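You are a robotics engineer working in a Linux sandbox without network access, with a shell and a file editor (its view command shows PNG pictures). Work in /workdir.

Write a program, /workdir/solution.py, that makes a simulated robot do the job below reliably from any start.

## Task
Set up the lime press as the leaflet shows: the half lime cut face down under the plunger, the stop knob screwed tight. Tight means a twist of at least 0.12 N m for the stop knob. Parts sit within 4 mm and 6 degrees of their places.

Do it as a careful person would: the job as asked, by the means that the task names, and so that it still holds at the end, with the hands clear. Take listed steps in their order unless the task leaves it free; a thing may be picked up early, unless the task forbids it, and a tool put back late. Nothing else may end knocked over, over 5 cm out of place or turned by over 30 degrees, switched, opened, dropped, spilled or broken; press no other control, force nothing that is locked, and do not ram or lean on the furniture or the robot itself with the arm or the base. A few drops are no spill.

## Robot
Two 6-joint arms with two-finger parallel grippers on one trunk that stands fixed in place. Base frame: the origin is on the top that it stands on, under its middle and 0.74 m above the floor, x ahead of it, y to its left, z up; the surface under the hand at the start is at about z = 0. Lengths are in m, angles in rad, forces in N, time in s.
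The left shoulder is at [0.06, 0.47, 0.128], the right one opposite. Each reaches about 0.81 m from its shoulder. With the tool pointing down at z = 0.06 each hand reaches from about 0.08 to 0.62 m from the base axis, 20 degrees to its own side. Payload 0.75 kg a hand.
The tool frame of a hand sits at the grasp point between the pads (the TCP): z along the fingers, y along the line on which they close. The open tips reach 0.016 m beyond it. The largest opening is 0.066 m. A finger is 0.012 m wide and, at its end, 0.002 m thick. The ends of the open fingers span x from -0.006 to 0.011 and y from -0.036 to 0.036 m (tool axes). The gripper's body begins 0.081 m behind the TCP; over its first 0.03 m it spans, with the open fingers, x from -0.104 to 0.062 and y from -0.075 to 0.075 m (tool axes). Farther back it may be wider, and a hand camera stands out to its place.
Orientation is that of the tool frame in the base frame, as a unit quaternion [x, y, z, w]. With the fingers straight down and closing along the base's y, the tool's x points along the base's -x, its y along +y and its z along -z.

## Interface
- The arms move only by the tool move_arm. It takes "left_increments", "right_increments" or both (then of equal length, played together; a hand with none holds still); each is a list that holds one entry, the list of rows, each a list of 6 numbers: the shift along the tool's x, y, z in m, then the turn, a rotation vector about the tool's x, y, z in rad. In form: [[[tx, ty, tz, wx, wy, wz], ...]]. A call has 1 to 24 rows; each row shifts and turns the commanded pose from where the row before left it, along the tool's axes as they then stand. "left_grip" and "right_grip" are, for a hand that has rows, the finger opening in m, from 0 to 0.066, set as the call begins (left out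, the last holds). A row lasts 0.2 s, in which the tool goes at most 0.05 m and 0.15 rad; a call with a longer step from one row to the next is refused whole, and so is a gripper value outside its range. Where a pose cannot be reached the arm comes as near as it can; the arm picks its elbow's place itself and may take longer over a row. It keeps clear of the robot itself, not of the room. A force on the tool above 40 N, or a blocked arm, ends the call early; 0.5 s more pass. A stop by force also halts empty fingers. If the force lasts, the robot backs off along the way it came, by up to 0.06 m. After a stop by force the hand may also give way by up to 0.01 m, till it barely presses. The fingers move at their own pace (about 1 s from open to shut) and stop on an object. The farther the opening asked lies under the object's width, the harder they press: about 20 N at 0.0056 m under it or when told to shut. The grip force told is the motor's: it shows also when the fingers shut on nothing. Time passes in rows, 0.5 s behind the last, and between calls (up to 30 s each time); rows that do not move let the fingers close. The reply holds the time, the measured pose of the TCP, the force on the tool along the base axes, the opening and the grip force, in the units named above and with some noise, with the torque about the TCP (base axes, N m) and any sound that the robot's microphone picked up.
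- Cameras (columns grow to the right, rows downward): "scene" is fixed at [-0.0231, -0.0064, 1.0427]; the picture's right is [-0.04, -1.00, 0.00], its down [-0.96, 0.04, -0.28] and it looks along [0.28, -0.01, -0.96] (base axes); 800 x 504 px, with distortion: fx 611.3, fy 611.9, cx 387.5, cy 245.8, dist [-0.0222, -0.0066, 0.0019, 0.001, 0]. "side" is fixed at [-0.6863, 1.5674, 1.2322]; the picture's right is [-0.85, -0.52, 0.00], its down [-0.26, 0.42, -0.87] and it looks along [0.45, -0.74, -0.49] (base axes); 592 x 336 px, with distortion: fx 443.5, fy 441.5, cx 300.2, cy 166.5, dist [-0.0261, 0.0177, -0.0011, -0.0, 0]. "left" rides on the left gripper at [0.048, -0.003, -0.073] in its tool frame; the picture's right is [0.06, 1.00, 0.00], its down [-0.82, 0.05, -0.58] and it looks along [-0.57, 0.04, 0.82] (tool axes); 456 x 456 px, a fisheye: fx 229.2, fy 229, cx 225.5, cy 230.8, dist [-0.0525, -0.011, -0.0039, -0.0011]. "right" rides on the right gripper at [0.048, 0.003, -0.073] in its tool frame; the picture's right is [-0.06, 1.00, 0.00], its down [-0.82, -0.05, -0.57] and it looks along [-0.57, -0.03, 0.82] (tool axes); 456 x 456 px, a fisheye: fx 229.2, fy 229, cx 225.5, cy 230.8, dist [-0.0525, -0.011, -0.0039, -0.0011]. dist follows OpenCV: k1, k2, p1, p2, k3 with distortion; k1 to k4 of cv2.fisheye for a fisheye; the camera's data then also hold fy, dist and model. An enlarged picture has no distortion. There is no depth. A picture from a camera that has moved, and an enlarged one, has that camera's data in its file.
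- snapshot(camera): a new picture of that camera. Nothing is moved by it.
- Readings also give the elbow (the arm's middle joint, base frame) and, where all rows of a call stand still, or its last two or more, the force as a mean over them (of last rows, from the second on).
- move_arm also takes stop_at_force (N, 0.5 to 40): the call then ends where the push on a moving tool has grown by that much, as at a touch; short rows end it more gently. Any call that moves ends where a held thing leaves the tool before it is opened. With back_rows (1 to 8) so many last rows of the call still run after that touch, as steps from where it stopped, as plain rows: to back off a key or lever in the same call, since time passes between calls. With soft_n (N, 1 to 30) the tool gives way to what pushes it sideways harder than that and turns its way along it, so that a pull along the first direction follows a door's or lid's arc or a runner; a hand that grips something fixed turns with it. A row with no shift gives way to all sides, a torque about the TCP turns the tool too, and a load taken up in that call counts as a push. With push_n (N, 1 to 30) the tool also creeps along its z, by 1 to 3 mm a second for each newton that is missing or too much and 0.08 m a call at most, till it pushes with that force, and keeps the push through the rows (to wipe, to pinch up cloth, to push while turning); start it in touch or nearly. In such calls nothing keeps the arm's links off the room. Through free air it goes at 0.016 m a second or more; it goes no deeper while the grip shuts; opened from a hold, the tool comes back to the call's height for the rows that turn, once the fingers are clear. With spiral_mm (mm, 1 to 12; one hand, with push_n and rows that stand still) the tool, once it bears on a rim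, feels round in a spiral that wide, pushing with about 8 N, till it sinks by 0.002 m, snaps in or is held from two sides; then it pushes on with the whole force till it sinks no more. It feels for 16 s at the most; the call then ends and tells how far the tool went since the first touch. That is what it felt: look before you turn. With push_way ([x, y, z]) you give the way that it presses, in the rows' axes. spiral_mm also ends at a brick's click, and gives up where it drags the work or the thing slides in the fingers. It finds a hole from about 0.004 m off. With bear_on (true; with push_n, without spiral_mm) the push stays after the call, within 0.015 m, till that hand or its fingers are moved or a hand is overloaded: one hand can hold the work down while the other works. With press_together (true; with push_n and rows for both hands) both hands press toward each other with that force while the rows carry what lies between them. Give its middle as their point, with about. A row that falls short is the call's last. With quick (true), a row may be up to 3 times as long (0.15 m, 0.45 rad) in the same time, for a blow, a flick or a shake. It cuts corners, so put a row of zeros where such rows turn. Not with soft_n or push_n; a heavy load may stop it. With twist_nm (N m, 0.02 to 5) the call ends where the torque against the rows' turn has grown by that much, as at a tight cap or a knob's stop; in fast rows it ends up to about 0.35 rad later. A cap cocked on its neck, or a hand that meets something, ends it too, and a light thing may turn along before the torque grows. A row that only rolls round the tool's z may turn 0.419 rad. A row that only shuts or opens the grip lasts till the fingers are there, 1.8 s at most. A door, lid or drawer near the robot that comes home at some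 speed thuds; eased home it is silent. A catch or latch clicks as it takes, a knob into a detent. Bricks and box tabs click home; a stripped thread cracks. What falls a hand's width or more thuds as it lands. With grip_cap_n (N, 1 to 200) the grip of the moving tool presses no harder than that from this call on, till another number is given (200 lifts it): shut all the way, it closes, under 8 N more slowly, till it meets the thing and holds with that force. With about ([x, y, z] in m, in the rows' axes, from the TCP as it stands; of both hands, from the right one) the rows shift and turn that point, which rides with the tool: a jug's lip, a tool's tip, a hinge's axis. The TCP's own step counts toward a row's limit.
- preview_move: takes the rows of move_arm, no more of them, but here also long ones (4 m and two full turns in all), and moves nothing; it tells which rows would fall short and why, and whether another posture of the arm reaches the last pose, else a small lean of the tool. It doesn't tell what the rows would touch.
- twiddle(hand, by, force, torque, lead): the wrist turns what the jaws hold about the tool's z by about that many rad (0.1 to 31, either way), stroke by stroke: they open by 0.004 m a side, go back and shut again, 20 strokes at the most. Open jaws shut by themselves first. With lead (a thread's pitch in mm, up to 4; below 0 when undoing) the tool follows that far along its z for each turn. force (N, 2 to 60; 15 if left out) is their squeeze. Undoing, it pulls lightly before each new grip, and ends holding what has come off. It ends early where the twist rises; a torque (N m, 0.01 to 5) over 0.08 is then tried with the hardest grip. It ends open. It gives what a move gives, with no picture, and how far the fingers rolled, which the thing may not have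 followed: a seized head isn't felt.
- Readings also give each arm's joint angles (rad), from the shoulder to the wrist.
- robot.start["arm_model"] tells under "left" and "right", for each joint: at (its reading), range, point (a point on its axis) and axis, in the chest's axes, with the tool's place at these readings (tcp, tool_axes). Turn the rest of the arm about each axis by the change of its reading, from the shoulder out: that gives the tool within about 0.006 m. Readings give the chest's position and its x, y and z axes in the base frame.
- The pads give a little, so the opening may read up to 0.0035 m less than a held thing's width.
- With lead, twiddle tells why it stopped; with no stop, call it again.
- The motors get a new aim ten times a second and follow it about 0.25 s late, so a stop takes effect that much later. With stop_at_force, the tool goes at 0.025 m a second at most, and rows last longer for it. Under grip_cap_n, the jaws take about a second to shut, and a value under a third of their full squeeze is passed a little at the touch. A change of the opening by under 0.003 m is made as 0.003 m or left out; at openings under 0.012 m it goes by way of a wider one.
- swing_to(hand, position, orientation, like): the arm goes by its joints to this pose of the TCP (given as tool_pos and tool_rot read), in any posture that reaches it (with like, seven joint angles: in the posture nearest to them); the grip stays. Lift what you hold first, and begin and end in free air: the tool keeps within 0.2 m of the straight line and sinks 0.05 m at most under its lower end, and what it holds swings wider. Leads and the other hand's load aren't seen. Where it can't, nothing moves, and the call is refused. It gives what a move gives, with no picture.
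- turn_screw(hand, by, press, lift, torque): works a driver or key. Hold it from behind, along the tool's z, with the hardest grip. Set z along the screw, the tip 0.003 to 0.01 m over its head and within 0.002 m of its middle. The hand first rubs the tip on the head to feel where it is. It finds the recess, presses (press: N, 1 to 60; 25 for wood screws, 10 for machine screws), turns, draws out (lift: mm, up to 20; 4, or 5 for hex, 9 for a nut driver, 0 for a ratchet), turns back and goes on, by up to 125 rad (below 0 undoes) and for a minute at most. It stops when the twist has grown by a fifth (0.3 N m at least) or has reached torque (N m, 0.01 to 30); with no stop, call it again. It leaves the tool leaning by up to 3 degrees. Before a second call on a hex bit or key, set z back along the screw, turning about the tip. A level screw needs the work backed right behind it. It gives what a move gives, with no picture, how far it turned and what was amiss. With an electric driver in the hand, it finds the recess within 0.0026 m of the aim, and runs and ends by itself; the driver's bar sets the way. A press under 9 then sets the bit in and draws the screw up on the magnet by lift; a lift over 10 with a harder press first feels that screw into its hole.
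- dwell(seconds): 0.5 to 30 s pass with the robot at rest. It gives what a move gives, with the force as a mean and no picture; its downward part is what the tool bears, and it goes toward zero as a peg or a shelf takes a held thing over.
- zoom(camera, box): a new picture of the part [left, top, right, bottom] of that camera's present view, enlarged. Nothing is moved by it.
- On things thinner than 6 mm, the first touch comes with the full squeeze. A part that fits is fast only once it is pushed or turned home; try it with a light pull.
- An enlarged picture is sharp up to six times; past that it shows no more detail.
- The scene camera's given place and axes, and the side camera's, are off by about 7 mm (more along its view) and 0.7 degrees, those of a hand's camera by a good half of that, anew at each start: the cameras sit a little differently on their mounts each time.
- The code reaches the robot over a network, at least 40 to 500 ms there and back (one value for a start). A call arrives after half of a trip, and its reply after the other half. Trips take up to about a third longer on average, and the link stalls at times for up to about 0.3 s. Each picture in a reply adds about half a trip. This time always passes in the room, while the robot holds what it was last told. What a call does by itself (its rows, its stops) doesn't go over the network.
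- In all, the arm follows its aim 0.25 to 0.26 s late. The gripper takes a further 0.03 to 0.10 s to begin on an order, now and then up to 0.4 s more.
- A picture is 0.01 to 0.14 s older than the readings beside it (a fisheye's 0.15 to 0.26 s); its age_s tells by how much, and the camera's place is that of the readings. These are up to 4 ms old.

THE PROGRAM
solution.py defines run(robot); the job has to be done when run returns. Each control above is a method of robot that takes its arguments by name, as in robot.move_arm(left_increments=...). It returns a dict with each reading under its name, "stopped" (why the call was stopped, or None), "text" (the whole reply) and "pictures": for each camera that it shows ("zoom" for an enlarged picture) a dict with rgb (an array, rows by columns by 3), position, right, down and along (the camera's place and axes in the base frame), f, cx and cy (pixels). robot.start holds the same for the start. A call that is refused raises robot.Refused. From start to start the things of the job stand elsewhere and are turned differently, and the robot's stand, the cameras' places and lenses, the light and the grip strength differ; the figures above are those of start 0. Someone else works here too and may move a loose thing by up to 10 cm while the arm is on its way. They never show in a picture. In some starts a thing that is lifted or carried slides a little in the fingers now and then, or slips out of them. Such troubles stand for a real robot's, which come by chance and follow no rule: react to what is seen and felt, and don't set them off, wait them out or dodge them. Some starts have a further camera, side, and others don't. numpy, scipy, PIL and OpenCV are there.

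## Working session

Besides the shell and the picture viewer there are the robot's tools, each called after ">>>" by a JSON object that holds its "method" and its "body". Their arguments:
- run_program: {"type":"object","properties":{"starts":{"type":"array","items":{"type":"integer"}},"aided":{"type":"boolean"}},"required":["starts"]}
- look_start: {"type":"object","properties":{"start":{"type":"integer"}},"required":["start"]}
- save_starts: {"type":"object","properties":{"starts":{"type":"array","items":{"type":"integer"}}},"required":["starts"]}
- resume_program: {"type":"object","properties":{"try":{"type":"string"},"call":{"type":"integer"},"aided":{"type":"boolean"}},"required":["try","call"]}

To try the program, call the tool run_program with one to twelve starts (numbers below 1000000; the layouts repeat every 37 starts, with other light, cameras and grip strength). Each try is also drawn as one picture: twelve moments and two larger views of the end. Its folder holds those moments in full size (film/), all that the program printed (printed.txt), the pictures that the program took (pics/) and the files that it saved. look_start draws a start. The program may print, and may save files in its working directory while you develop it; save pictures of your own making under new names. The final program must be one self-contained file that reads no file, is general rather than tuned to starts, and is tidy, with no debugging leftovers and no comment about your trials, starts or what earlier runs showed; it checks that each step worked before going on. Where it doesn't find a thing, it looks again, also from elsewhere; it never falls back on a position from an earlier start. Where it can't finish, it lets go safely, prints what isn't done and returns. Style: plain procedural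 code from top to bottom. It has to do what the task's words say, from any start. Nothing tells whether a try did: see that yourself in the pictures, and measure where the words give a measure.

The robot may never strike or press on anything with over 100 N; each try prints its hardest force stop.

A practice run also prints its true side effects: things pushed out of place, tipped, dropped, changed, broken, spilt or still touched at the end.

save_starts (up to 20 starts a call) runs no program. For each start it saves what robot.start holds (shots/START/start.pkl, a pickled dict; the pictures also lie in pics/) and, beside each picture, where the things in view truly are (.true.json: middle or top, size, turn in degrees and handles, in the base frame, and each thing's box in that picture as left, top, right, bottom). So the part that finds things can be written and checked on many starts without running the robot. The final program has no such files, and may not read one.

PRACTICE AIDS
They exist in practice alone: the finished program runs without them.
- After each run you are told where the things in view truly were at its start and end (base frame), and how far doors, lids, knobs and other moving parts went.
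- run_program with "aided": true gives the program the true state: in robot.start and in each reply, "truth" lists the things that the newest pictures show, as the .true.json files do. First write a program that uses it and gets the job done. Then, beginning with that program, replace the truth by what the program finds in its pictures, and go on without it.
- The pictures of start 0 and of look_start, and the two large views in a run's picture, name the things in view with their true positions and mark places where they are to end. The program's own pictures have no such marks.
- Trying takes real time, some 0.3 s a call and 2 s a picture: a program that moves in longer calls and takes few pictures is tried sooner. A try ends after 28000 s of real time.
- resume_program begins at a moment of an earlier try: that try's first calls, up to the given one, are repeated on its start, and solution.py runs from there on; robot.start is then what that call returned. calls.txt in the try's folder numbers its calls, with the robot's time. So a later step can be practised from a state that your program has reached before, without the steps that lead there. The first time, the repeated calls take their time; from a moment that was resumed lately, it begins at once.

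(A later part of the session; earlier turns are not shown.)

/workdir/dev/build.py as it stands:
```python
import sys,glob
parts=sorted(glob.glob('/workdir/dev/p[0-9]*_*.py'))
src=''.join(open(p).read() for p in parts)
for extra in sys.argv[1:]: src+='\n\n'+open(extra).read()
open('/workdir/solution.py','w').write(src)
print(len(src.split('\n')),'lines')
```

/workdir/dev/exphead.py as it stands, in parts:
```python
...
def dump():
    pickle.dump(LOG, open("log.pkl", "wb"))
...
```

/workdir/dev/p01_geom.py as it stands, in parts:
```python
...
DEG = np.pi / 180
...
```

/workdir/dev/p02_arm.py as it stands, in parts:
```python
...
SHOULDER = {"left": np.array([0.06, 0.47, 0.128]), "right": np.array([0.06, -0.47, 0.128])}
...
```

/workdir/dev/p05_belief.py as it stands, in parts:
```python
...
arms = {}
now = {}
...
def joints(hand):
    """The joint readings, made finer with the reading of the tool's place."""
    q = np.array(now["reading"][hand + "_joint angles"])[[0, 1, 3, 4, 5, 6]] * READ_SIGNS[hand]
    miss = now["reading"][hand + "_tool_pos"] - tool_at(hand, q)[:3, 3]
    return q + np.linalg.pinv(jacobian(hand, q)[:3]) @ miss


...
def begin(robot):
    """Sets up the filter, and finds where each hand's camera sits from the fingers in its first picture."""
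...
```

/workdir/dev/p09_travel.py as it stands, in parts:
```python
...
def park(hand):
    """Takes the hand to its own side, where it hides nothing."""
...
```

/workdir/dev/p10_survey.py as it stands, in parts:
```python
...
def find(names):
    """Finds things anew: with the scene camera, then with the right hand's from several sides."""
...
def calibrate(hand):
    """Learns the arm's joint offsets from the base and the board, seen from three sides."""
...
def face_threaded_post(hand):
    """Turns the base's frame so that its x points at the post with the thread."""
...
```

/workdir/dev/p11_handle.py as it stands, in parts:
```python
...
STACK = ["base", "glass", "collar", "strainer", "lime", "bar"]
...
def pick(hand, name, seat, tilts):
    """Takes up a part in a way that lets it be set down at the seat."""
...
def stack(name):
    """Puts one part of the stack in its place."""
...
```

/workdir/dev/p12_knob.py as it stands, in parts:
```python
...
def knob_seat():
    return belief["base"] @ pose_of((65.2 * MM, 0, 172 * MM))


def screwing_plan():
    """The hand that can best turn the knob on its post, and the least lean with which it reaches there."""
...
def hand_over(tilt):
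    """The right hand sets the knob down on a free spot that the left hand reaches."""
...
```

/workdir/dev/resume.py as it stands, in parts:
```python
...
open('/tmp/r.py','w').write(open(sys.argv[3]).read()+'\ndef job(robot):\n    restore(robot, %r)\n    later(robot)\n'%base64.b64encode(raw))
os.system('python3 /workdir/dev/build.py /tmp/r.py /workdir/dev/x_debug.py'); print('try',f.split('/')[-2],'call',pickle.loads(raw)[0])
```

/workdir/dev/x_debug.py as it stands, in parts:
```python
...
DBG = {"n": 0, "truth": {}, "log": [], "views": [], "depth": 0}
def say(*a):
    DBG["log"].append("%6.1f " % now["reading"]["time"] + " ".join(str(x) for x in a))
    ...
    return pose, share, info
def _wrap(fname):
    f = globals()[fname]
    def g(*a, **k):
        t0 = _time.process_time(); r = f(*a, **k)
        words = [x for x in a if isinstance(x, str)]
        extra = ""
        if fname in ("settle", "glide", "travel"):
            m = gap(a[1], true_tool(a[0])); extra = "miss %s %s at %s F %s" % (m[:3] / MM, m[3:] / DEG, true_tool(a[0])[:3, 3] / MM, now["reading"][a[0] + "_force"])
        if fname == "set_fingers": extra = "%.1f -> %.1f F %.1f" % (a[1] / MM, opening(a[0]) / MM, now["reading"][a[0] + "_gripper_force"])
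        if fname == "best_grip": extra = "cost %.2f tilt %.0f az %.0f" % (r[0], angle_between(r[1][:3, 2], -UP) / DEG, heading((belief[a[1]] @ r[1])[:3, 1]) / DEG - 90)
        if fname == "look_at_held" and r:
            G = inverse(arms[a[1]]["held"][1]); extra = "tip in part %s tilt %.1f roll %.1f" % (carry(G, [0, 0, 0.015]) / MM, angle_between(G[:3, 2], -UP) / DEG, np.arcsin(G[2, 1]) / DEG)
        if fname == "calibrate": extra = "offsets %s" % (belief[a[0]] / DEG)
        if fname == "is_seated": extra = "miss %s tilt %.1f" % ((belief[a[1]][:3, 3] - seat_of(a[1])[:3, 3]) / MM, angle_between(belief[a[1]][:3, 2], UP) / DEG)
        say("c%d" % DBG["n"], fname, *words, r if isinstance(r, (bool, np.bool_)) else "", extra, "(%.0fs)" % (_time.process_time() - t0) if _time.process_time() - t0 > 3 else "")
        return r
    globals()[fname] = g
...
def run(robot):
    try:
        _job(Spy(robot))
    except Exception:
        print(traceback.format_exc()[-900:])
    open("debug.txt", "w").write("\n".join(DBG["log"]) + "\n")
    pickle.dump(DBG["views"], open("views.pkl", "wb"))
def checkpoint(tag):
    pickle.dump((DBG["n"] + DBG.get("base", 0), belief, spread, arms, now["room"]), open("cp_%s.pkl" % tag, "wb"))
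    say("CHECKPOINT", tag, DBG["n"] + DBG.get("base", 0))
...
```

>>> {"method": "resume_program", "body": {"try": "017_start4", "call": 210, "aided": true}}

```text
start 4: the program ran to its end; ended at 565 s after 96 calls; force stops 0; side effects: none; picture: runs/019_start4/film.png
truly, at the start (base frame, m): lime press base middle [0.206, -0.048, 0.092], turned 21.0 degrees; juice glass middle [0.371, -0.179, 0.035], turned 64.0 degrees; drip collar middle [0.193, -0.325, 0.021], turned -162.0 degrees; pip strainer middle [0.259, -0.522, 0.009], turned 178.0 degrees; half lime middle [0.341, -0.417, 0.023], turned -91.0 degrees; plunger bar middle [0.449, -0.4, 0.036], turned -106.0 degrees; stop knob middle [0.318, -0.329, 0.024], turned -112.0 degrees; press board middle [0.3, -0.339, 0.005], turned -87.0 degrees
truly, at the end (base frame, m): lime press base middle [0.22, -0.055, 0.092], turned 25.0 degrees; juice glass middle [0.22, -0.055, 0.048], turned 162.0 degrees; drip collar middle [0.22, -0.055, 0.082], turned 163.0 degrees; pip strainer middle [0.22, -0.054, 0.095], turned -104.0 degrees; half lime middle [0.22, -0.054, 0.112], turned 18.0 degrees; plunger bar middle [0.22, -0.055, 0.157], turned -155.0 degrees; stop knob middle [0.279, -0.028, 0.188], turned -144.0 degrees; lime press leaflet middle [0.556, 0.018, 0.133], turned -91.0 degrees; press board middle [0.3, -0.339, 0.005], turned -87.0 degrees
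~~~~^^^^^^^
  File "solution.py", line 1285, in later
    roll(hand,-2.3)
    ~~~~^^^^^^^^^^^
  File "solution.py", line 1277, in roll
    return follow(hand,list(np.linspace(q,p,int(abs(to-q[5])/0.14)+2)[1:]),touching=True,**o)
  File "solution.py", line 584, in follow
    through = send(hand, commands, **options)
  File "solution.py", line 566, in send
    now["reading"] = now["robot"].move_arm(**{hand + "_increments": [rows[first:first + 24]]}, **options)
                     ~~~~~~~~~~~~~~~~~~~~~^^^^^^^^^^^^^^^^^^^^^^^^^^^^^^^^^^^^^^^^^^^^^^^^^^^^^^^^^^^^^^^
  File "solution.py", line 1317, in go
    r = getattr(self.robot, call)(**kw)
           ~~~~~~~~~~~~^^
Refused: row 1 steps farther than a row can; nothing moved
```

```bash
cd /workdir/runs/019_start4; grep -E "REP|STOP|TEXT" debug.txt | cut -c1-200
```

```text
 392.3 REP down knob [0.267, -0.025, 0.197] -79.0 0 base [0.206, -0.048] 21.0 tool [266.1 -24.7 210.4] q5 0.87 lag 0.004 w 26.6 T 0.0 
 393.7 REP roll knob [0.266, -0.026, 0.197] -69.0 0 base [0.206, -0.048] 21.0 tool [265.5 -25.4 210.3] q5 0.70 lag 0.006 w 26.6 T 0.04 
 395.1 REP roll knob [0.266, -0.026, 0.197] -58.0 0 base [0.206, -0.048] 21.0 tool [265.1 -25.4 210.6] q5 0.50 lag 0.003 w 26.6 T -0.06 
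 396.7 REP roll knob [0.266, -0.025, 0.197] -74.0 1 base [0.206, -0.048] 21.0 tool [265.3 -25.  210.5] q5 0.79 lag 0.016 w 26.6 T 0.03 
 398.3 REP roll knob [0.266, -0.025, 0.197] -97.0 1 base [0.206, -0.048] 21.0 tool [265.7 -25.3 210.5] q5 1.19 lag 0.015 w 26.6 T 0.02 
 400.9 REP roll knob [0.267, -0.023, 0.197] -155.0 1 base [0.206, -0.048] 21.0 tool [265.2 -25.1 209.9] q5 2.19 lag 0.015 w 26.6 T 0.03 
 402.8 REP open knob [0.267, -0.024, 0.192] -154.0 0 base [0.206, -0.048] 21.0 tool [265.3 -25.1 210.4] q5 2.20 lag 0.010 w 37.6 T 0.04 
 421.3 REP shut knob [0.266, -0.025, 0.193] -154.0 0 base [0.206, -0.048] 21.0 tool [265.5 -24.9 206.9] q5 -2.30 lag 0.005 w 27.0 T -0.06 
 429.5 REP turned knob [0.267, -0.024, 0.191] -54.0 0 base [0.206, -0.048] 21.0 tool [263.  -23.5 206.4] q5 2.29 lag 0.022 w 26.6 T 0.02 
 446.8 REP shut knob [0.267, -0.025, 0.191] -54.0 0 base [0.206, -0.048] 21.0 tool [266.  -24.3 205.6] q5 -2.30 lag 0.009 w 26.6 T -0.06 
 455.4 REP turned knob [0.267, -0.025, 0.191] 44.0 0 base [0.206, -0.048] 21.0 tool [263.3 -24.8 206.1] q5 2.29 lag 0.024 w 27.0 T 0.05 
 475.0 REP shut knob [0.267, -0.025, 0.191] 46.0 0 base [0.206, -0.048] 21.0 tool [268.2 -24.7 206.4] q5 -2.31 lag 0.017 w 27.0 T 0.01 
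 484.8 REP turned knob [0.276, -0.026, 0.19] 158.0 0 base [0.218, -0.054] 26.0 tool [270.2 -21.7 205.4] q5 2.29 lag 0.023 w 25.8 T 0.06 
 500.3 REP shut knob [0.276, -0.026, 0.19] 174.0 0 base [0.218, -0.054] 26.0 tool [269.8 -27.6 202.1] q5 -2.29 lag 0.007 w 27.0 T 0.01 
 508.5 REP turned knob [0.276, -0.026, 0.189] -90.0 0 base [0.218, -0.054] 26.0 tool [274.5 -28.6 201.4] q5 2.29 lag 0.020 w 27.0 T 0.05 
 525.0 REP shut knob [0.276, -0.026, 0.189] -82.0 0 base [0.218, -0.054] 26.0 tool [270.  -27.5 201.1] q5 -2.29 lag 0.008 w 27.0 T -0.03 
 533.2 REP turned knob [0.279, -0.029, 0.189] 17.0 0 base [0.22, -0.056] 25.0 tool [276.7 -31.  202.7] q5 2.29 lag 0.022 w 27.0 T 0.03 
 553.3 REP shut knob [0.276, -0.024, 0.19] 66.0 2 base [0.219, -0.053] 25.0 tool [267.7 -26.  199.3] q5 -2.29 lag 0.002 w 27.0 T -0.03 
 563.1 REP turned knob [0.278, -0.026, 0.188] 163.0 1 base [0.219, -0.055] 25.0 tool [275.9 -28.4 196.3] q5 2.28 lag 0.022 w 26.2 T 0.04 
```

```bash
cd /workdir/dev; python3 - <<'E'
s=open('x_debug.py').read()
s=s.replace('''def _wrap(fname):''','''_send = send
def send(hand, commands, **options):
    rec = dict(hand=hand, c0=arms[hand]["command"].copy(), q0=joints(hand), commands=np.array(commands), trim=arms[hand]["trim"].copy(), options=options, held=arms[hand]["held"] and arms[hand]["held"][0], n=DBG["n"])
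    r = _send(hand, commands, **options)
    rec.update(q1=joints(hand), raw=now["reading"][hand + "_joint angles"], rot=now["reading"][hand + "_tool_rot"], pos=now["reading"][hand + "_tool_pos"], W=np.r_[now["reading"][hand + "_force"], now["reading"][hand + "_ft_torque"]], ok=r, aim=DBG.pop("aim", None))
    DBG.setdefault("moves", []).append(rec)
    return r
_follow = follow
def follow(hand, path, touching=False, **options):
    DBG["aim"] = (np.array(path), touching)
    return _follow(hand, path, touching, **options)
def _wrap(fname):''')
s=s.replace('''    pickle.dump(DBG["views"], open("views.pkl", "wb"))''','''    pickle.dump(DBG["views"], open("views.pkl", "wb")); pickle.dump(DBG.get("moves"), open("moves.pkl", "wb"))''')
s=s.replace("print(traceback.format_exc()[-900:])","print(traceback.format_exc()[-400:]); say(traceback.format_exc())")
open('x_debug.py','w').write(s)
E
cat > x_run.py <<'E'
def job(robot):
    begin(robot)
    for hand in SHOULDER:
        park(hand)
    if not find(["board", "base", "lime", "collar", "bar", "knob", "strainer", "glass"]):
        return
    calibrate("right"), face_threaded_post("right")
    for name in STACK[1:]:
        checkpoint(name)
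        if not stack(name): print("FAILED", name); return
    checkpoint("knob")
    hand, tilt = screwing_plan()
    print(hand, tilt / DEG)
    if hand == "left":
        if not hand_over(tilt): print("FAILED over"); return
        park("right")
        calibrate("left")
    checkpoint("knob2")
    if not pick(hand, "knob", knob_seat(), [tilt]): print("FAILED pick"); return
    checkpoint("held")
E
python3 build.py x_run.py x_debug.py
```

```text
1381 lines
```

>>> {"method": "run_program", "body": {"starts": [1,2,3,22], "aided": true}}

```text
start 1: the program ran to its end; ended at 514 s after 256 calls; force stops 2, the hardest at 46 N; side effects: none; picture: runs/020_start1/film.png
truly, at the start (base frame, m): lime press base middle [0.3, 0.058, 0.092], turned 89.0 degrees; juice glass middle [0.242, -0.425, 0.03], turned -120.0 degrees; drip collar middle [0.388, -0.363, 0.017], turned -159.0 degrees; pip strainer middle [0.217, -0.274, 0.019], turned -7.0 degrees; half lime middle [0.299, -0.155, 0.023], turned -85.0 degrees; plunger bar middle [0.42, -0.141, 0.042], turned 67.0 degrees; stop knob middle [0.334, -0.261, 0.024], turned 85.0 degrees; press board middle [0.326, -0.215, 0.005], turned -95.0 degrees; lime press leaflet middle [0.602, 0.094, 0.133], turned -92.0 degrees
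truly, at the end (base frame, m): lime press base middle [0.293, -0.007, 0.092], turned 70.0 degrees; juice glass middle [0.305, 0.019, 0.055], turned -18.0 degrees; drip collar middle [0.304, 0.019, 0.089], turned -38.0 degrees; pip strainer middle [0.303, 0.019, 0.102], turned 125.0 degrees; half lime middle [0.292, 0.032, 0.124], turned -17.0 degrees; plunger bar middle [0.41, -0.159, 0.042], turned 70.0 degrees; stop knob middle [0.332, -0.283, 0.024], turned 89.0 degrees; press board middle [0.321, -0.239, 0.005], turned -91.0 degrees
No room to take the lime
No room to take the lime
No room to take the lime
FAILED lime

start 2: the program ran to its end; ended at 39 s after 19 calls; force stops 0; side effects: none; picture: runs/020_start2/film.png
truly, at the start (base frame, m): lime press base middle [0.334, 0.015, 0.092], turned 38.0 degrees; juice glass middle [0.211, -0.333, 0.03], turned 121.0 degrees; drip collar middle [0.249, -0.478, 0.011], turned -99.0 degrees; pip strainer middle [0.458, -0.263, 0.019], turned -169.0 degrees; half lime middle [0.265, -0.206, 0.023], turned -161.0 degrees; plunger bar middle [0.481, -0.397, 0.032], turned 88.0 degrees; stop knob middle [0.305, -0.329, 0.024], turned 142.0 degrees; press board middle [0.354, -0.283, 0.005], turned -92.0 degrees
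truly, at the end (base frame, m): lime press base middle [0.334, 0.015, 0.092], turned 38.0 degrees; juice glass middle [0.211, -0.333, 0.03], turned 121.0 degrees; drip collar middle [0.249, -0.478, 0.011], turned -99.0 degrees; pip strainer middle [0.458, -0.263, 0.019], turned -169.0 degrees; half lime middle [0.265, -0.206, 0.023], turned -161.0 degrees; plunger bar middle [0.481, -0.397, 0.032], turned 88.0 degrees; stop knob middle [0.305, -0.329, 0.024], turned 142.0 degrees; press board middle [0.354, -0.283, 0.005], turned -92.0 degrees; lime press leaflet middle [0.6, 0.026, 0.133], turned -90.0 degrees
             ~~~~~~^^^^^^^^^^^^^^^^^^^^^^^^^^^^^^^^^^^^^^^^^^^^^^^^^^^^^^
  File "solution.py", line 360, in refine
    pixels, normals, slopes = trace(view, shape, pose)
                              ~~~~~^^^^^^^^^^^^^^^^^^^
  File "solution.py", line 285, in trace
    points, tangents = outline(shape, eye, spacing)
    ^^^^^^^^^^^^^^^^
ValueError: not enough values to unpack (expected 2, got 0)

start 3: the program ran to its end; ended at 247 s after 111 calls; force stops 0; side effects: none; picture: runs/020_start3/film.png
truly, at the start (base frame, m): lime press base middle [0.33, 0.038, 0.092], turned -33.0 degrees; juice glass middle [0.19, -0.107, 0.03], turned 7.0 degrees; drip collar middle [0.328, -0.358, 0.021], turned 114.0 degrees; pip strainer middle [0.234, -0.428, 0.009], turned 19.0 degrees; half lime middle [0.191, -0.26, 0.013], turned -178.0 degrees; plunger bar middle [0.403, -0.172, 0.042], turned 180.0 degrees; stop knob middle [0.374, -0.275, 0.024], turned 54.0 degrees; press board middle [0.346, -0.271, 0.005], turned -92.0 degrees
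truly, at the end (base frame, m): lime press base middle [0.332, 0.036, 0.092], turned -34.0 degrees; juice glass middle [0.33, 0.036, 0.048], turned 28.0 degrees; drip collar middle [0.42, -0.036, 0.016], turned 171.0 degrees; pip strainer middle [0.234, -0.428, 0.009], turned 19.0 degrees; half lime middle [0.191, -0.26, 0.013], turned -178.0 degrees; plunger bar middle [0.403, -0.172, 0.042], turned 180.0 degrees; stop knob middle [0.374, -0.275, 0.024], turned 54.0 degrees; press board middle [0.346, -0.271, 0.005], turned -92.0 degrees
FAILED collar

start 22: the program ran to its end; ended at 43 s after 19 calls; force stops 0; side effects: none; picture: runs/020_start22/film.png
truly, at the start (base frame, m): lime press base middle [0.286, 0.013, 0.092], turned -8.0 degrees; juice glass middle [0.406, -0.111, 0.03], turned -39.0 degrees; drip collar middle [0.347, -0.451, 0.016], turned -43.0 degrees; pip strainer middle [0.176, -0.212, 0.009], turned 83.0 degrees; half lime middle [0.226, -0.306, 0.013], turned 178.0 degrees; plunger bar middle [0.448, -0.289, 0.042], turned -84.0 degrees; stop knob middle [0.37, -0.274, 0.024], turned -84.0 degrees; lime press leaflet middle [0.582, 0.07, 0.133], turned -85.0 degrees; press board middle [0.361, -0.302, 0.005], turned -89.0 degrees
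truly, at the end (base frame, m): lime press base middle [0.286, 0.013, 0.092], turned -8.0 degrees; juice glass middle [0.406, -0.111, 0.03], turned -39.0 degrees; drip collar middle [0.347, -0.451, 0.016], turned -43.0 degrees; pip strainer middle [0.176, -0.212, 0.009], turned 83.0 degrees; half lime middle [0.226, -0.306, 0.013], turned 178.0 degrees; plunger bar middle [0.448, -0.289, 0.042], turned -84.0 degrees; stop knob middle [0.37, -0.274, 0.024], turned -84.0 degrees; press board middle [0.361, -0.302, 0.005], turned -89.0 degrees; lime press leaflet middle [0.582, 0.07, 0.133], turned -85.0 degrees
             ~~~~~~^^^^^^^^^^^^^^^^^^^^^^^^^^^^^^^^^^^^^^^^^^^^^^^^^^^^^^
  File "solution.py", line 360, in refine
    pixels, normals, slopes = trace(view, shape, pose)
                              ~~~~~^^^^^^^^^^^^^^^^^^^
  File "solution.py", line 285, in trace
    points, tangents = outline(shape, eye, spacing)
    ^^^^^^^^^^^^^^^^
ValueError: not enough values to unpack (expected 2, got 0)
```

```bash
cd /workdir/dev; wc -l p[0-9]*_*.py x_run.py x_debug.py; ls /workdir /workdir/runs | head -80
```

```text
   77 p01_geom.py
   50 p02_arm.py
  262 p03_fit.py
   42 p04_shapes.py
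  109 p05_belief.py
   83 p06_move.py
   91 p07_room.py
  210 p08_see.py
   79 p09_travel.py
   56 p10_survey.py
  174 p11_handle.py
   36 p12_knob.py
   20 x_run.py
   87 x_debug.py
 1376 total
/workdir:
dev
pics
runs
shots
solution.py
start0

/workdir/runs:
003_start11
004_start11
005_start11
006_start11
007_start11
008_start11
009_start11
010_start6
011_start13
011_start24
011_start4
012_start13
012_start24
012_start4
013_start0
013_start1
013_start10
013_start11
013_start2
013_start3
013_start4
013_start5
013_start6
013_start7
013_start8
013_start9
014_start0
015_start0
015_start4
016_start4
017_start4
018_start4
019_start4
020_start1
020_start2
020_start22
020_start3
```

```bash
cd /workdir/dev; cat p01_geom.py p02_arm.py p03_fit.py
```

```text
import numpy as np
import cv2
from scipy.spatial.transform import Rotation

MM = 0.001
DEG = np.pi / 180
UP = np.array([0.0, 0.0, 1.0])


# ---------------------------------------------------------------- poses

def unit(v):
    return v / np.maximum(np.linalg.norm(v, axis=-1, keepdims=True), 1e-12)


def rot_y(a):
    return np.array([[np.cos(a), 0, np.sin(a)], [0, 1, 0], [-np.sin(a), 0, np.cos(a)]])


def rot_z(a):
    return np.array([[np.cos(a), -np.sin(a), 0], [np.sin(a), np.cos(a), 0], [0, 0, 1]])


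def rot_of(vector):
    return cv2.Rodrigues(np.array(vector, float))[0]


def vector_of(rot):
    return Rotation.from_matrix(rot).as_rotvec()


def pose_of(point=(0, 0, 0), rot=np.eye(3)):
    pose = np.eye(4)
    pose[:3, :3] = rot
    pose[:3, 3] = point
    return pose


def inverse(pose):
    return pose_of(-pose[:3, :3].T @ pose[:3, 3], pose[:3, :3].T)


def carry(pose, points):
    return np.asarray(points, float) @ pose[:3, :3].T + pose[:3, 3]


def nudged(pose, step):
    """The pose shifted by step[:3] and turned about its own origin by step[3:], in the outer axes."""
    return pose_of(pose[:3, 3] + step[:3], rot_of(step[3:]) @ pose[:3, :3])


def shifted(pose, shift):
    return pose_of(pose[:3, 3] + shift, pose[:3, :3])


def gap(goal, pose):
    """The step that nudges pose onto goal."""
    return np.r_[goal[:3, 3] - pose[:3, 3], vector_of(goal[:3, :3] @ pose[:3, :3].T)]


def angle_between(a, b):
    return np.arccos(np.clip(unit(a) @ unit(b), -1, 1))


def turn_onto(a, b):
    """The least rotation that takes direction a to direction b."""
    return rot_of(unit(np.cross(a, b)) * angle_between(a, b))


def heading(v):
    return np.arctan2(v[1], v[0])


def wrapped(a):
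    return (a + np.pi) % (2 * np.pi) - np.pi




# ---------------------------------------------------------------- the arms' geometry

SHOULDER = {"left": np.array([0.06, 0.47, 0.128]), "right": np.array([0.06, -0.47, 0.128])}
READ_SIGNS = {"left": np.array([-1, 1, 1, -1, 1, -1]), "right": np.ones(6)}
UPPER_ARM = np.array([0.0595, 0, 0.3])
FOREARM = 0.3
HAND_LENGTH = 0.1998
JOINT_LOW = np.array([-2.0, -1.6, 0.36, -2.6, 0.3, -2.95])
JOINT_HIGH = np.array([2.0, 1.15, 2.75, 2.6, 2.15, 2.95])


def links_at(hand, q):
    """The elbow, the wrist, the six joint axes and the tool's pose."""
    upper = rot_z(q[0]) @ rot_y(q[1])
    fore = upper @ rot_y(q[2])
    rolled = fore @ rot_z(q[3])
    rot = rolled @ rot_y(q[4]) @ rot_z(q[5])
    elbow = SHOULDER[hand] + upper @ UPPER_ARM
    wrist = elbow + FOREARM * fore[:, 2]
    axes = np.array([UP, upper[:, 1], upper[:, 1], fore[:, 2], rolled[:, 1], rot[:, 2]])
    return elbow, wrist, axes, pose_of(wrist + HAND_LENGTH * rot[:, 2], rot)


def tool_at(hand, q):
    return links_at(hand, q)[3]


def jacobian(hand, q):
    elbow, wrist, axes, tool = links_at(hand, q)
    pivots = np.array([SHOULDER[hand], SHOULDER[hand], elbow, wrist, wrist, wrist])
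    return np.c_[np.cross(axes, tool[:3, 3] - pivots), axes].T


def joints_at(hand, tool):
    """The joint angles for a tool pose, elbow up; out of reach, those of the stretched arm."""
    span = tool[:3, 3] - HAND_LENGTH * tool[:3, 2] - SHOULDER[hand]
    upper, bend, far = np.linalg.norm(UPPER_ARM), np.arctan2(UPPER_ARM[0], UPPER_ARM[2]), np.linalg.norm(span)
    at_shoulder = np.arccos(np.clip((upper**2 + far**2 - FOREARM**2) / (2 * upper * far), -1, 1))
    at_elbow = np.arccos(np.clip((upper**2 + FOREARM**2 - far**2) / (2 * upper * FOREARM), -1, 1))
    swing, lean, fold = heading(span), angle_between(span, UP) - at_shoulder - bend, np.pi - at_elbow + bend
    rest = (rot_z(swing) @ rot_y(lean + fold)).T @ tool[:3, :3]
    return np.array([swing, lean, fold, heading(rest[:, 2]), np.arccos(np.clip(rest[2, 2], -1, 1)),
                     np.arctan2(rest[2, 1], -rest[2, 0])])


def pointing(azimuth, tilt):
    """The tool's axes with the fingers leaning from straight down toward the azimuth, the camera under them."""
    return rot_z(azimuth) @ rot_y(np.pi - tilt)
# ---------------------------------------------------------------- outlines

def turned(profile, soft=(), x=0.0):
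    """A solid of revolution. The profile (radius, height in mm) runs up the outside; soft corners show no crease."""
    corners = np.array(profile, float) * MM
    raster = np.zeros((800, 160), np.uint8)
    cv2.fillPoly(raster, [np.round(corners / (0.25 * MM) * 16 + [0, 64]).astype(np.int32)], 1, shift=4)
    raster = cv2.erode(raster, np.ones((3, 3), np.uint8), borderType=cv2.BORDER_REPLICATE)
    sharp = np.array([i not in soft for i in range(len(corners))])
    return {"corners": corners, "sharp": sharp, "at": np.array([x * MM, 0, 0]), "raster": raster > 0}


def slab(half_x, half_y, bottom, top, rounding):
    """A box with rounded edges, in mm."""
    return {"at": np.array([0, 0, (bottom + top) / 2]) * MM, "rounding": rounding * MM,
            "half": (np.array([half_x, half_y, (top - bottom) / 2]) - rounding) * MM}


def inside(piece, points):
    p = points - piece["at"]
    if "half" in piece:
        return np.linalg.norm(np.maximum(np.abs(p) - piece["half"], 0), axis=-1) < piece["rounding"] - 0.25 * MM
    col = np.clip(np.hypot(p[..., 0], p[..., 1]) / (0.25 * MM) + 0.5, 0, 159).astype(int)
    row = np.clip(p[..., 2] / (0.25 * MM) + 4.5, 0, 799).astype(int)
    return piece["raster"][row, col]


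def along_line(a, b, spacing):
    count = max(1, int(np.linalg.norm(b - a) / spacing))
    share = (np.arange(count)[:, None] + 0.5) / count
    return a + share * (b - a), np.tile(unit(b - a), (count, 1))


def turned_outline(piece, eye, spacing):
    corners, found = piece["corners"], []
    sides = np.diff(corners, axis=0)
    normals = unit(np.c_[sides[:, 1], -sides[:, 0]])
    reach, bearing = np.hypot(eye[0], eye[1]), heading(eye)
    for i, (radius, height) in enumerate(corners):
        if radius == 0:
            continue
        count = max(12, int(2 * np.pi * radius / spacing))
        turn = bearing + (np.arange(count) + 0.5) * 2 * np.pi / count
        toward = np.c_[reach * np.cos(turn - bearing) - radius, np.full(count, eye[2] - height)]
        before, after = toward @ normals[i - 1] > 0, toward @ normals[i % len(normals)] > 0
        turn = turn[(before | after) if piece["sharp"][i] else (before != after)]
        found.append((np.c_[radius * np.cos(turn), radius * np.sin(turn), np.full(len(turn), height)],
                      np.c_[-np.sin(turn), np.cos(turn), np.zeros(len(turn))]))
    for (r0, z0), (r1, z1), (out, up) in zip(corners, corners[1:], normals):
        cosine = (out * r0 - up * (eye[2] - z0)) / (out * reach) if out > 0.05 else 2
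        for turn in (bearing + np.arccos(cosine) * np.array([-1, 1]) if abs(cosine) < 1 else ()):
            way = np.array([np.cos(turn), np.sin(turn), 0])
            found.append(along_line(r0 * way + z0 * UP, r1 * way + z1 * UP, spacing))
    return found


def slab_outline(piece, eye, spacing):
    found = []
    for axis in range(3):
        way = np.eye(3)[axis]
        for signs in ((1, 1), (1, -1), (-1, 1), (-1, -1)):
            middle = np.insert(np.array(signs, float), axis, 0) * piece["half"]
            for normal in (unit(np.cross(way, eye - middle)) * s for s in (1, -1)):
                if np.all(normal * middle >= 0):
                    centre, half = middle + normal * piece["rounding"], way * piece["half"]
                    found.append(along_line(centre - half, centre + half, spacing))
    return found


def outline(shape, eye, spacing):
    """Points and tangents of the edges of a shape that face the eye (all in the shape's frame)."""
    found = [along_line(a, b, spacing) for a, b in shape.get("lines", ())]
    for piece in shape.get("pieces", ()):
        edges = (slab_outline if "half" in piece else turned_outline)(piece, eye - piece["at"], spacing)
        found += [(points + piece["at"], tangents) for points, tangents in edges]
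    return [np.concatenate(column) for column in zip(*found)]


def hidden(points, eye, blockers):
    """Which points lie behind one of the blockers, each a shape with its pose."""
    steps = np.r_[0.7, 1.2, 2, 3, np.arange(4.5, 60, 2), np.arange(60, 170, 4)] * MM
    rays = points[:, None] + unit(eye - points)[:, None] * steps[:, None]
    behind = np.zeros(len(points), bool)
    for shape, pose in blockers:
        local = carry(inverse(pose), rays)
        for piece in () if shape.get("clear") else shape.get("pieces", ()):
            behind |= inside(piece, local).any(axis=1)
    return behind


# ---------------------------------------------------------------- pictures

def camera_pose(picture):
    axes = np.column_stack([picture["right"], picture["down"], picture["along"]])
    return pose_of(picture["position"], Rotation.from_matrix(axes).as_matrix())


def view_of(picture, pose):
    """A picture with the pose of its camera, and its brightness and two colour contrasts."""
    view = dict(picture, pose=pose, blockers=[])
    red, green, blue = cv2.GaussianBlur(picture["rgb"].astype(np.float32), (0, 0), 0.9).transpose(2, 0, 1)
    view["tones"] = np.dstack([(red + green + blue) / 3 + 25, 2.0 * (green - red), 1.0 * (green - blue)])
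    view["open"] = np.ones(red.shape, np.uint8)
    if picture.get("model") == "fisheye":
        rows, cols = np.indices(red.shape)
        view["open"][np.hypot(cols - picture["cx"], rows - picture["cy"]) > 0.47 * red.shape[1]] = 0
    return view


def project(view, points):
    p = carry(inverse(view["pose"]), points)
    x, y, z = p[..., 0], p[..., 1], p[..., 2]
    k = view.get("dist")
    if view.get("model") == "fisheye":
        radius = np.maximum(np.hypot(x, y), 1e-9)
        a = np.arctan2(radius, z)
        scale = a * (1 + k[0] * a**2 + k[1] * a**4 + k[2] * a**6 + k[3] * a**8) / radius
        x, y = x * scale, y * scale
    else:
        x, y = x / np.maximum(z, 1e-4), y / np.maximum(z, 1e-4)
        if k is not None:
            rr = np.minimum(x * x + y * y, 2.0)
            scale = 1 + k[0] * rr + k[1] * rr**2 + k[4] * rr**3
            x, y = (x * scale + 2 * k[2] * x * y + k[3] * (rr + 2 * x * x),
                    y * scale + 2 * k[3] * x * y + k[2] * (rr + 2 * y * y))
    return np.stack([view["cx"] + view["f"] * x, view["cy"] + view.get("fy", view["f"]) * y], axis=-1)


def sampled(image, pixels):
    pixels = pixels.astype(np.float32)
    return cv2.remap(image, pixels[..., 0], pixels[..., 1], cv2.INTER_LINEAR, borderMode=cv2.BORDER_REPLICATE)


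def in_sight(view, pixels):
    rows, cols = view["open"].shape
    col, row = np.moveaxis(np.round(np.clip(pixels, -1, 5000)).astype(int), -1, 0)
    within = (col >= 3) & (col < cols - 3) & (row >= 3) & (row < rows - 3)
    return within & (view["open"][np.clip(row, 0, rows - 1), np.clip(col, 0, cols - 1)] > 0)


def cover(view, points, margin=1.0 * MM):
    """Marks the part of a view behind the hull of these points as hidden."""
    local = carry(inverse(view["pose"]), points)
    points = points[local[:, 2] > 5 * MM]
    if len(points) > 2:
        hull = cv2.convexHull(np.clip(project(view, points), -20000, 20000).astype(np.int32))
        cv2.fillConvexPoly(view["open"], hull, 0)
        width = 2 * margin * view["f"] / np.linalg.norm(local, axis=1).mean()
        cv2.polylines(view["open"], [hull], True, 0, max(1, int(width)))


# ---------------------------------------------------------------- fitting a shape to edges

def trace(view, shape, pose):
    """The shape's edges in a view: pixels, normals, and how a nudge of the pose moves each along its normal."""
    eye = carry(inverse(pose), view["pose"][:3, 3])
    spacing = max(1.0 * MM, 4 * np.linalg.norm(eye) / view["f"])
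    points, tangents = outline(shape, eye, spacing)
    points, tangents = carry(pose, points), tangents @ pose[:3, :3].T
    shown = ~hidden(points, view["pose"][:3, 3], [(shape, pose)] + view["blockers"])
    points, tangents = points[shown], tangents[shown]
    pixels = project(view, points)
    slopes = np.stack([project(view, points + 1e-5 * way) - pixels for way in np.eye(3)], axis=-1) / 1e-5
    along = np.einsum("nij,nj->ni", slopes, tangents)
    keep = in_sight(view, pixels) & (np.linalg.norm(along, axis=1) > 0.25 * np.linalg.norm(slopes, axis=(1, 2)))
    normals = unit(along[keep])[:, ::-1] * [1, -1]
    shift = np.einsum("ni,nij->nj", normals, slopes[keep])
    return pixels[keep], normals, np.c_[shift, np.cross(points[keep] - pose[:3, 3], shift)]


def crossings(view, pixels, normals, reach, faint):
    """Offsets and strengths (0 to 1) of the picture's edges along each normal."""
    offsets = np.arange(-reach - 2, reach + 3)
    line = pixels[:, None] + offsets[:, None] * normals[:, None]
    side = normals[:, None, ::-1] * [1, -1]
    tones = sum(sampled(view["tones"], line + s * side) for s in (-2, -1, 0, 1, 2)) / 5
    slope = np.linalg.norm(tones[:, 2:] - tones[:, :-2], axis=2) / 2
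    before, here, after = slope[:, :-2], slope[:, 1:-1], slope[:, 2:]
    peak = (here > before) & (here >= after)
    places = offsets[2:-2] + np.where(peak, 0.5 * (after - before) / np.maximum(2 * here - before - after, 1e-9), 0)
    return places, peak * here**3 / (here**3 + (faint * tones[:, 2:-2, 0])**3)


def edge_maps(view, shrink, faint):
    """Edge strength for eight directions in a shrunk picture."""
    tones = cv2.resize(view["tones"], None, fx=1 / shrink, fy=1 / shrink, interpolation=cv2.INTER_AREA)
    tones = cv2.GaussianBlur(tones, (0, 0), 0.7)
    gx, gy = cv2.Sobel(tones, -1, 1, 0, scale=1 / 8), cv2.Sobel(tones, -1, 0, 1, scale=1 / 8)
    whole = np.sum(gx * gx + gy * gy, axis=2) + 1e-9
    maps = []
    for a in np.arange(8) * np.pi / 8:
        part = np.sum((gx * np.cos(a) + gy * np.sin(a))**2, axis=2)
        strength = ((part / whole)**3 * part / (part + (faint * tones[..., 0])**2)).astype(np.float32)
        maps.append(cv2.GaussianBlur(strength, (0, 0), 0.8) - 0.7 * cv2.GaussianBlur(strength, (0, 0), 4))
    return np.array(maps)


def first_guesses(view, shape, expected, doubt, tries):
    """Poses drawn from the doubt, each shifted across the line of sight to where its outline best covers edges."""
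    pixels = trace(view, shape, expected)[0]
    if len(pixels) < 12:
        return []
    across = view["pose"][:3, :2]
    slopes = (project(view, expected[:3, 3] + 1e-4 * across.T) - project(view, expected[:3, 3])).T / 1e-4
    shrink = max(1.0, np.ptp(pixels, axis=0).max() / 70)
    spread = np.sqrt(np.linalg.eigvalsh(slopes @ across.T @ doubt[:3, :3] @ across @ slopes.T)[-1])
    steps = int(min(2.5 * spread / shrink + 2, 45))
    maps = np.pad(edge_maps(view, shrink, 2 * shape.get("faint", 0.015)), [(0, 0)] + [(steps + 2, steps + 2)] * 2)
    draws = np.random.default_rng(0).multivariate_normal(np.zeros(6), doubt, tries)
    draws[0] = 0
    draws[:, :3] -= 0.6 * draws[:, :3] @ across @ across.T
    found = []
    for seed in (nudged(expected, draw) for draw in draws):
        spots, normals, _ = trace(view, shape, seed)
        ways = np.round(np.arctan2(normals[:, 1], normals[:, 0]) / (np.pi / 8)).astype(int) % 8
        score = np.zeros((2 * steps + 1, 2 * steps + 1), np.float32)
        for way, (col, row) in zip(ways, np.round((spots + 0.5) / shrink + 1.5).astype(int)):
            score += maps[way, row:row + 2 * steps + 1, col:col + 2 * steps + 1]
        peaks = np.argwhere(score == cv2.dilate(score, np.ones((5, 5))))
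        for row, col in peaks[np.argsort(-score[tuple(peaks.T)])[:2]]:
            shift = across @ np.linalg.solve(slopes, np.array([col - steps, row - steps]) * shrink)
            found.append((score[row, col] / max(len(spots), len(pixels)), shifted(seed, shift)))
    return [pose for _, pose in sorted(found, key=lambda pair: -pair[0])[:2 + tries // 6]]


def refine(views, shape, pose, expected, trust, widths):
    """Pulls the outline onto the edges, narrowing the band it looks in. Gives the pose, the share of the
    outline that lies on edges and the information matrix of the pose."""
    share, information = 0.0, trust
    for width in widths:
        bands = []
        for view in views:
            pixels, normals, slopes = trace(view, shape, pose)
            if len(pixels):
                bands.append((slopes, *crossings(view, pixels, normals, int(3 * width + 2), shape.get("faint", 0.015))))
        if sum(len(band[0]) for band in bands) < 12:
            return pose, 0.0, trust
        slopes, places, strengths = (np.concatenate(column) for column in zip(*bands))
        step, pull = np.zeros(6), gap(expected, pose)
        for _ in range(6):
            weights = strengths * np.exp(-0.5 * ((places - (slopes @ step)[:, None]) / width)**2)
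            total = weights.sum(axis=1)
            aims = (weights * places).sum(axis=1) / (total + 1e-9)
            belief = total / (total + 0.15) / (10 * width**2)
            information = trust + slopes.T @ (slopes * belief[:, None])
            step = np.linalg.solve(information, slopes.T @ (belief * aims) + trust @ pull)
        pose, share = nudged(pose, step), weights.max(axis=1).mean()
    return pose, share, information


def doubt_of(shift, turn):
    """The covariance of a pose from the spreads (one number or three each) of its place and its turn."""
    return np.diag(np.r_[np.broadcast_to(shift, 3), np.broadcast_to(turn, 3)]**2)


def fit(views, shape, expected, doubt, tries=0):
    """The best fit of a shape near the expected pose, searched for from so many seeds in the first view."""
    trust = np.linalg.inv(doubt)
    starts = [expected] + (first_guesses(views[0], shape, expected, doubt, tries) if tries else [])
    rough = [refine(views, shape, start, expected, trust, (5, 3, 2, 1.4)) for start in starts]
    marks = [share - 0.002 * gap(expected, pose) @ trust @ gap(expected, pose) for pose, share, _ in rough]
    return refine(views, shape, rough[np.argmax(marks)][0], expected, trust, (1.2, 1.0))
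```

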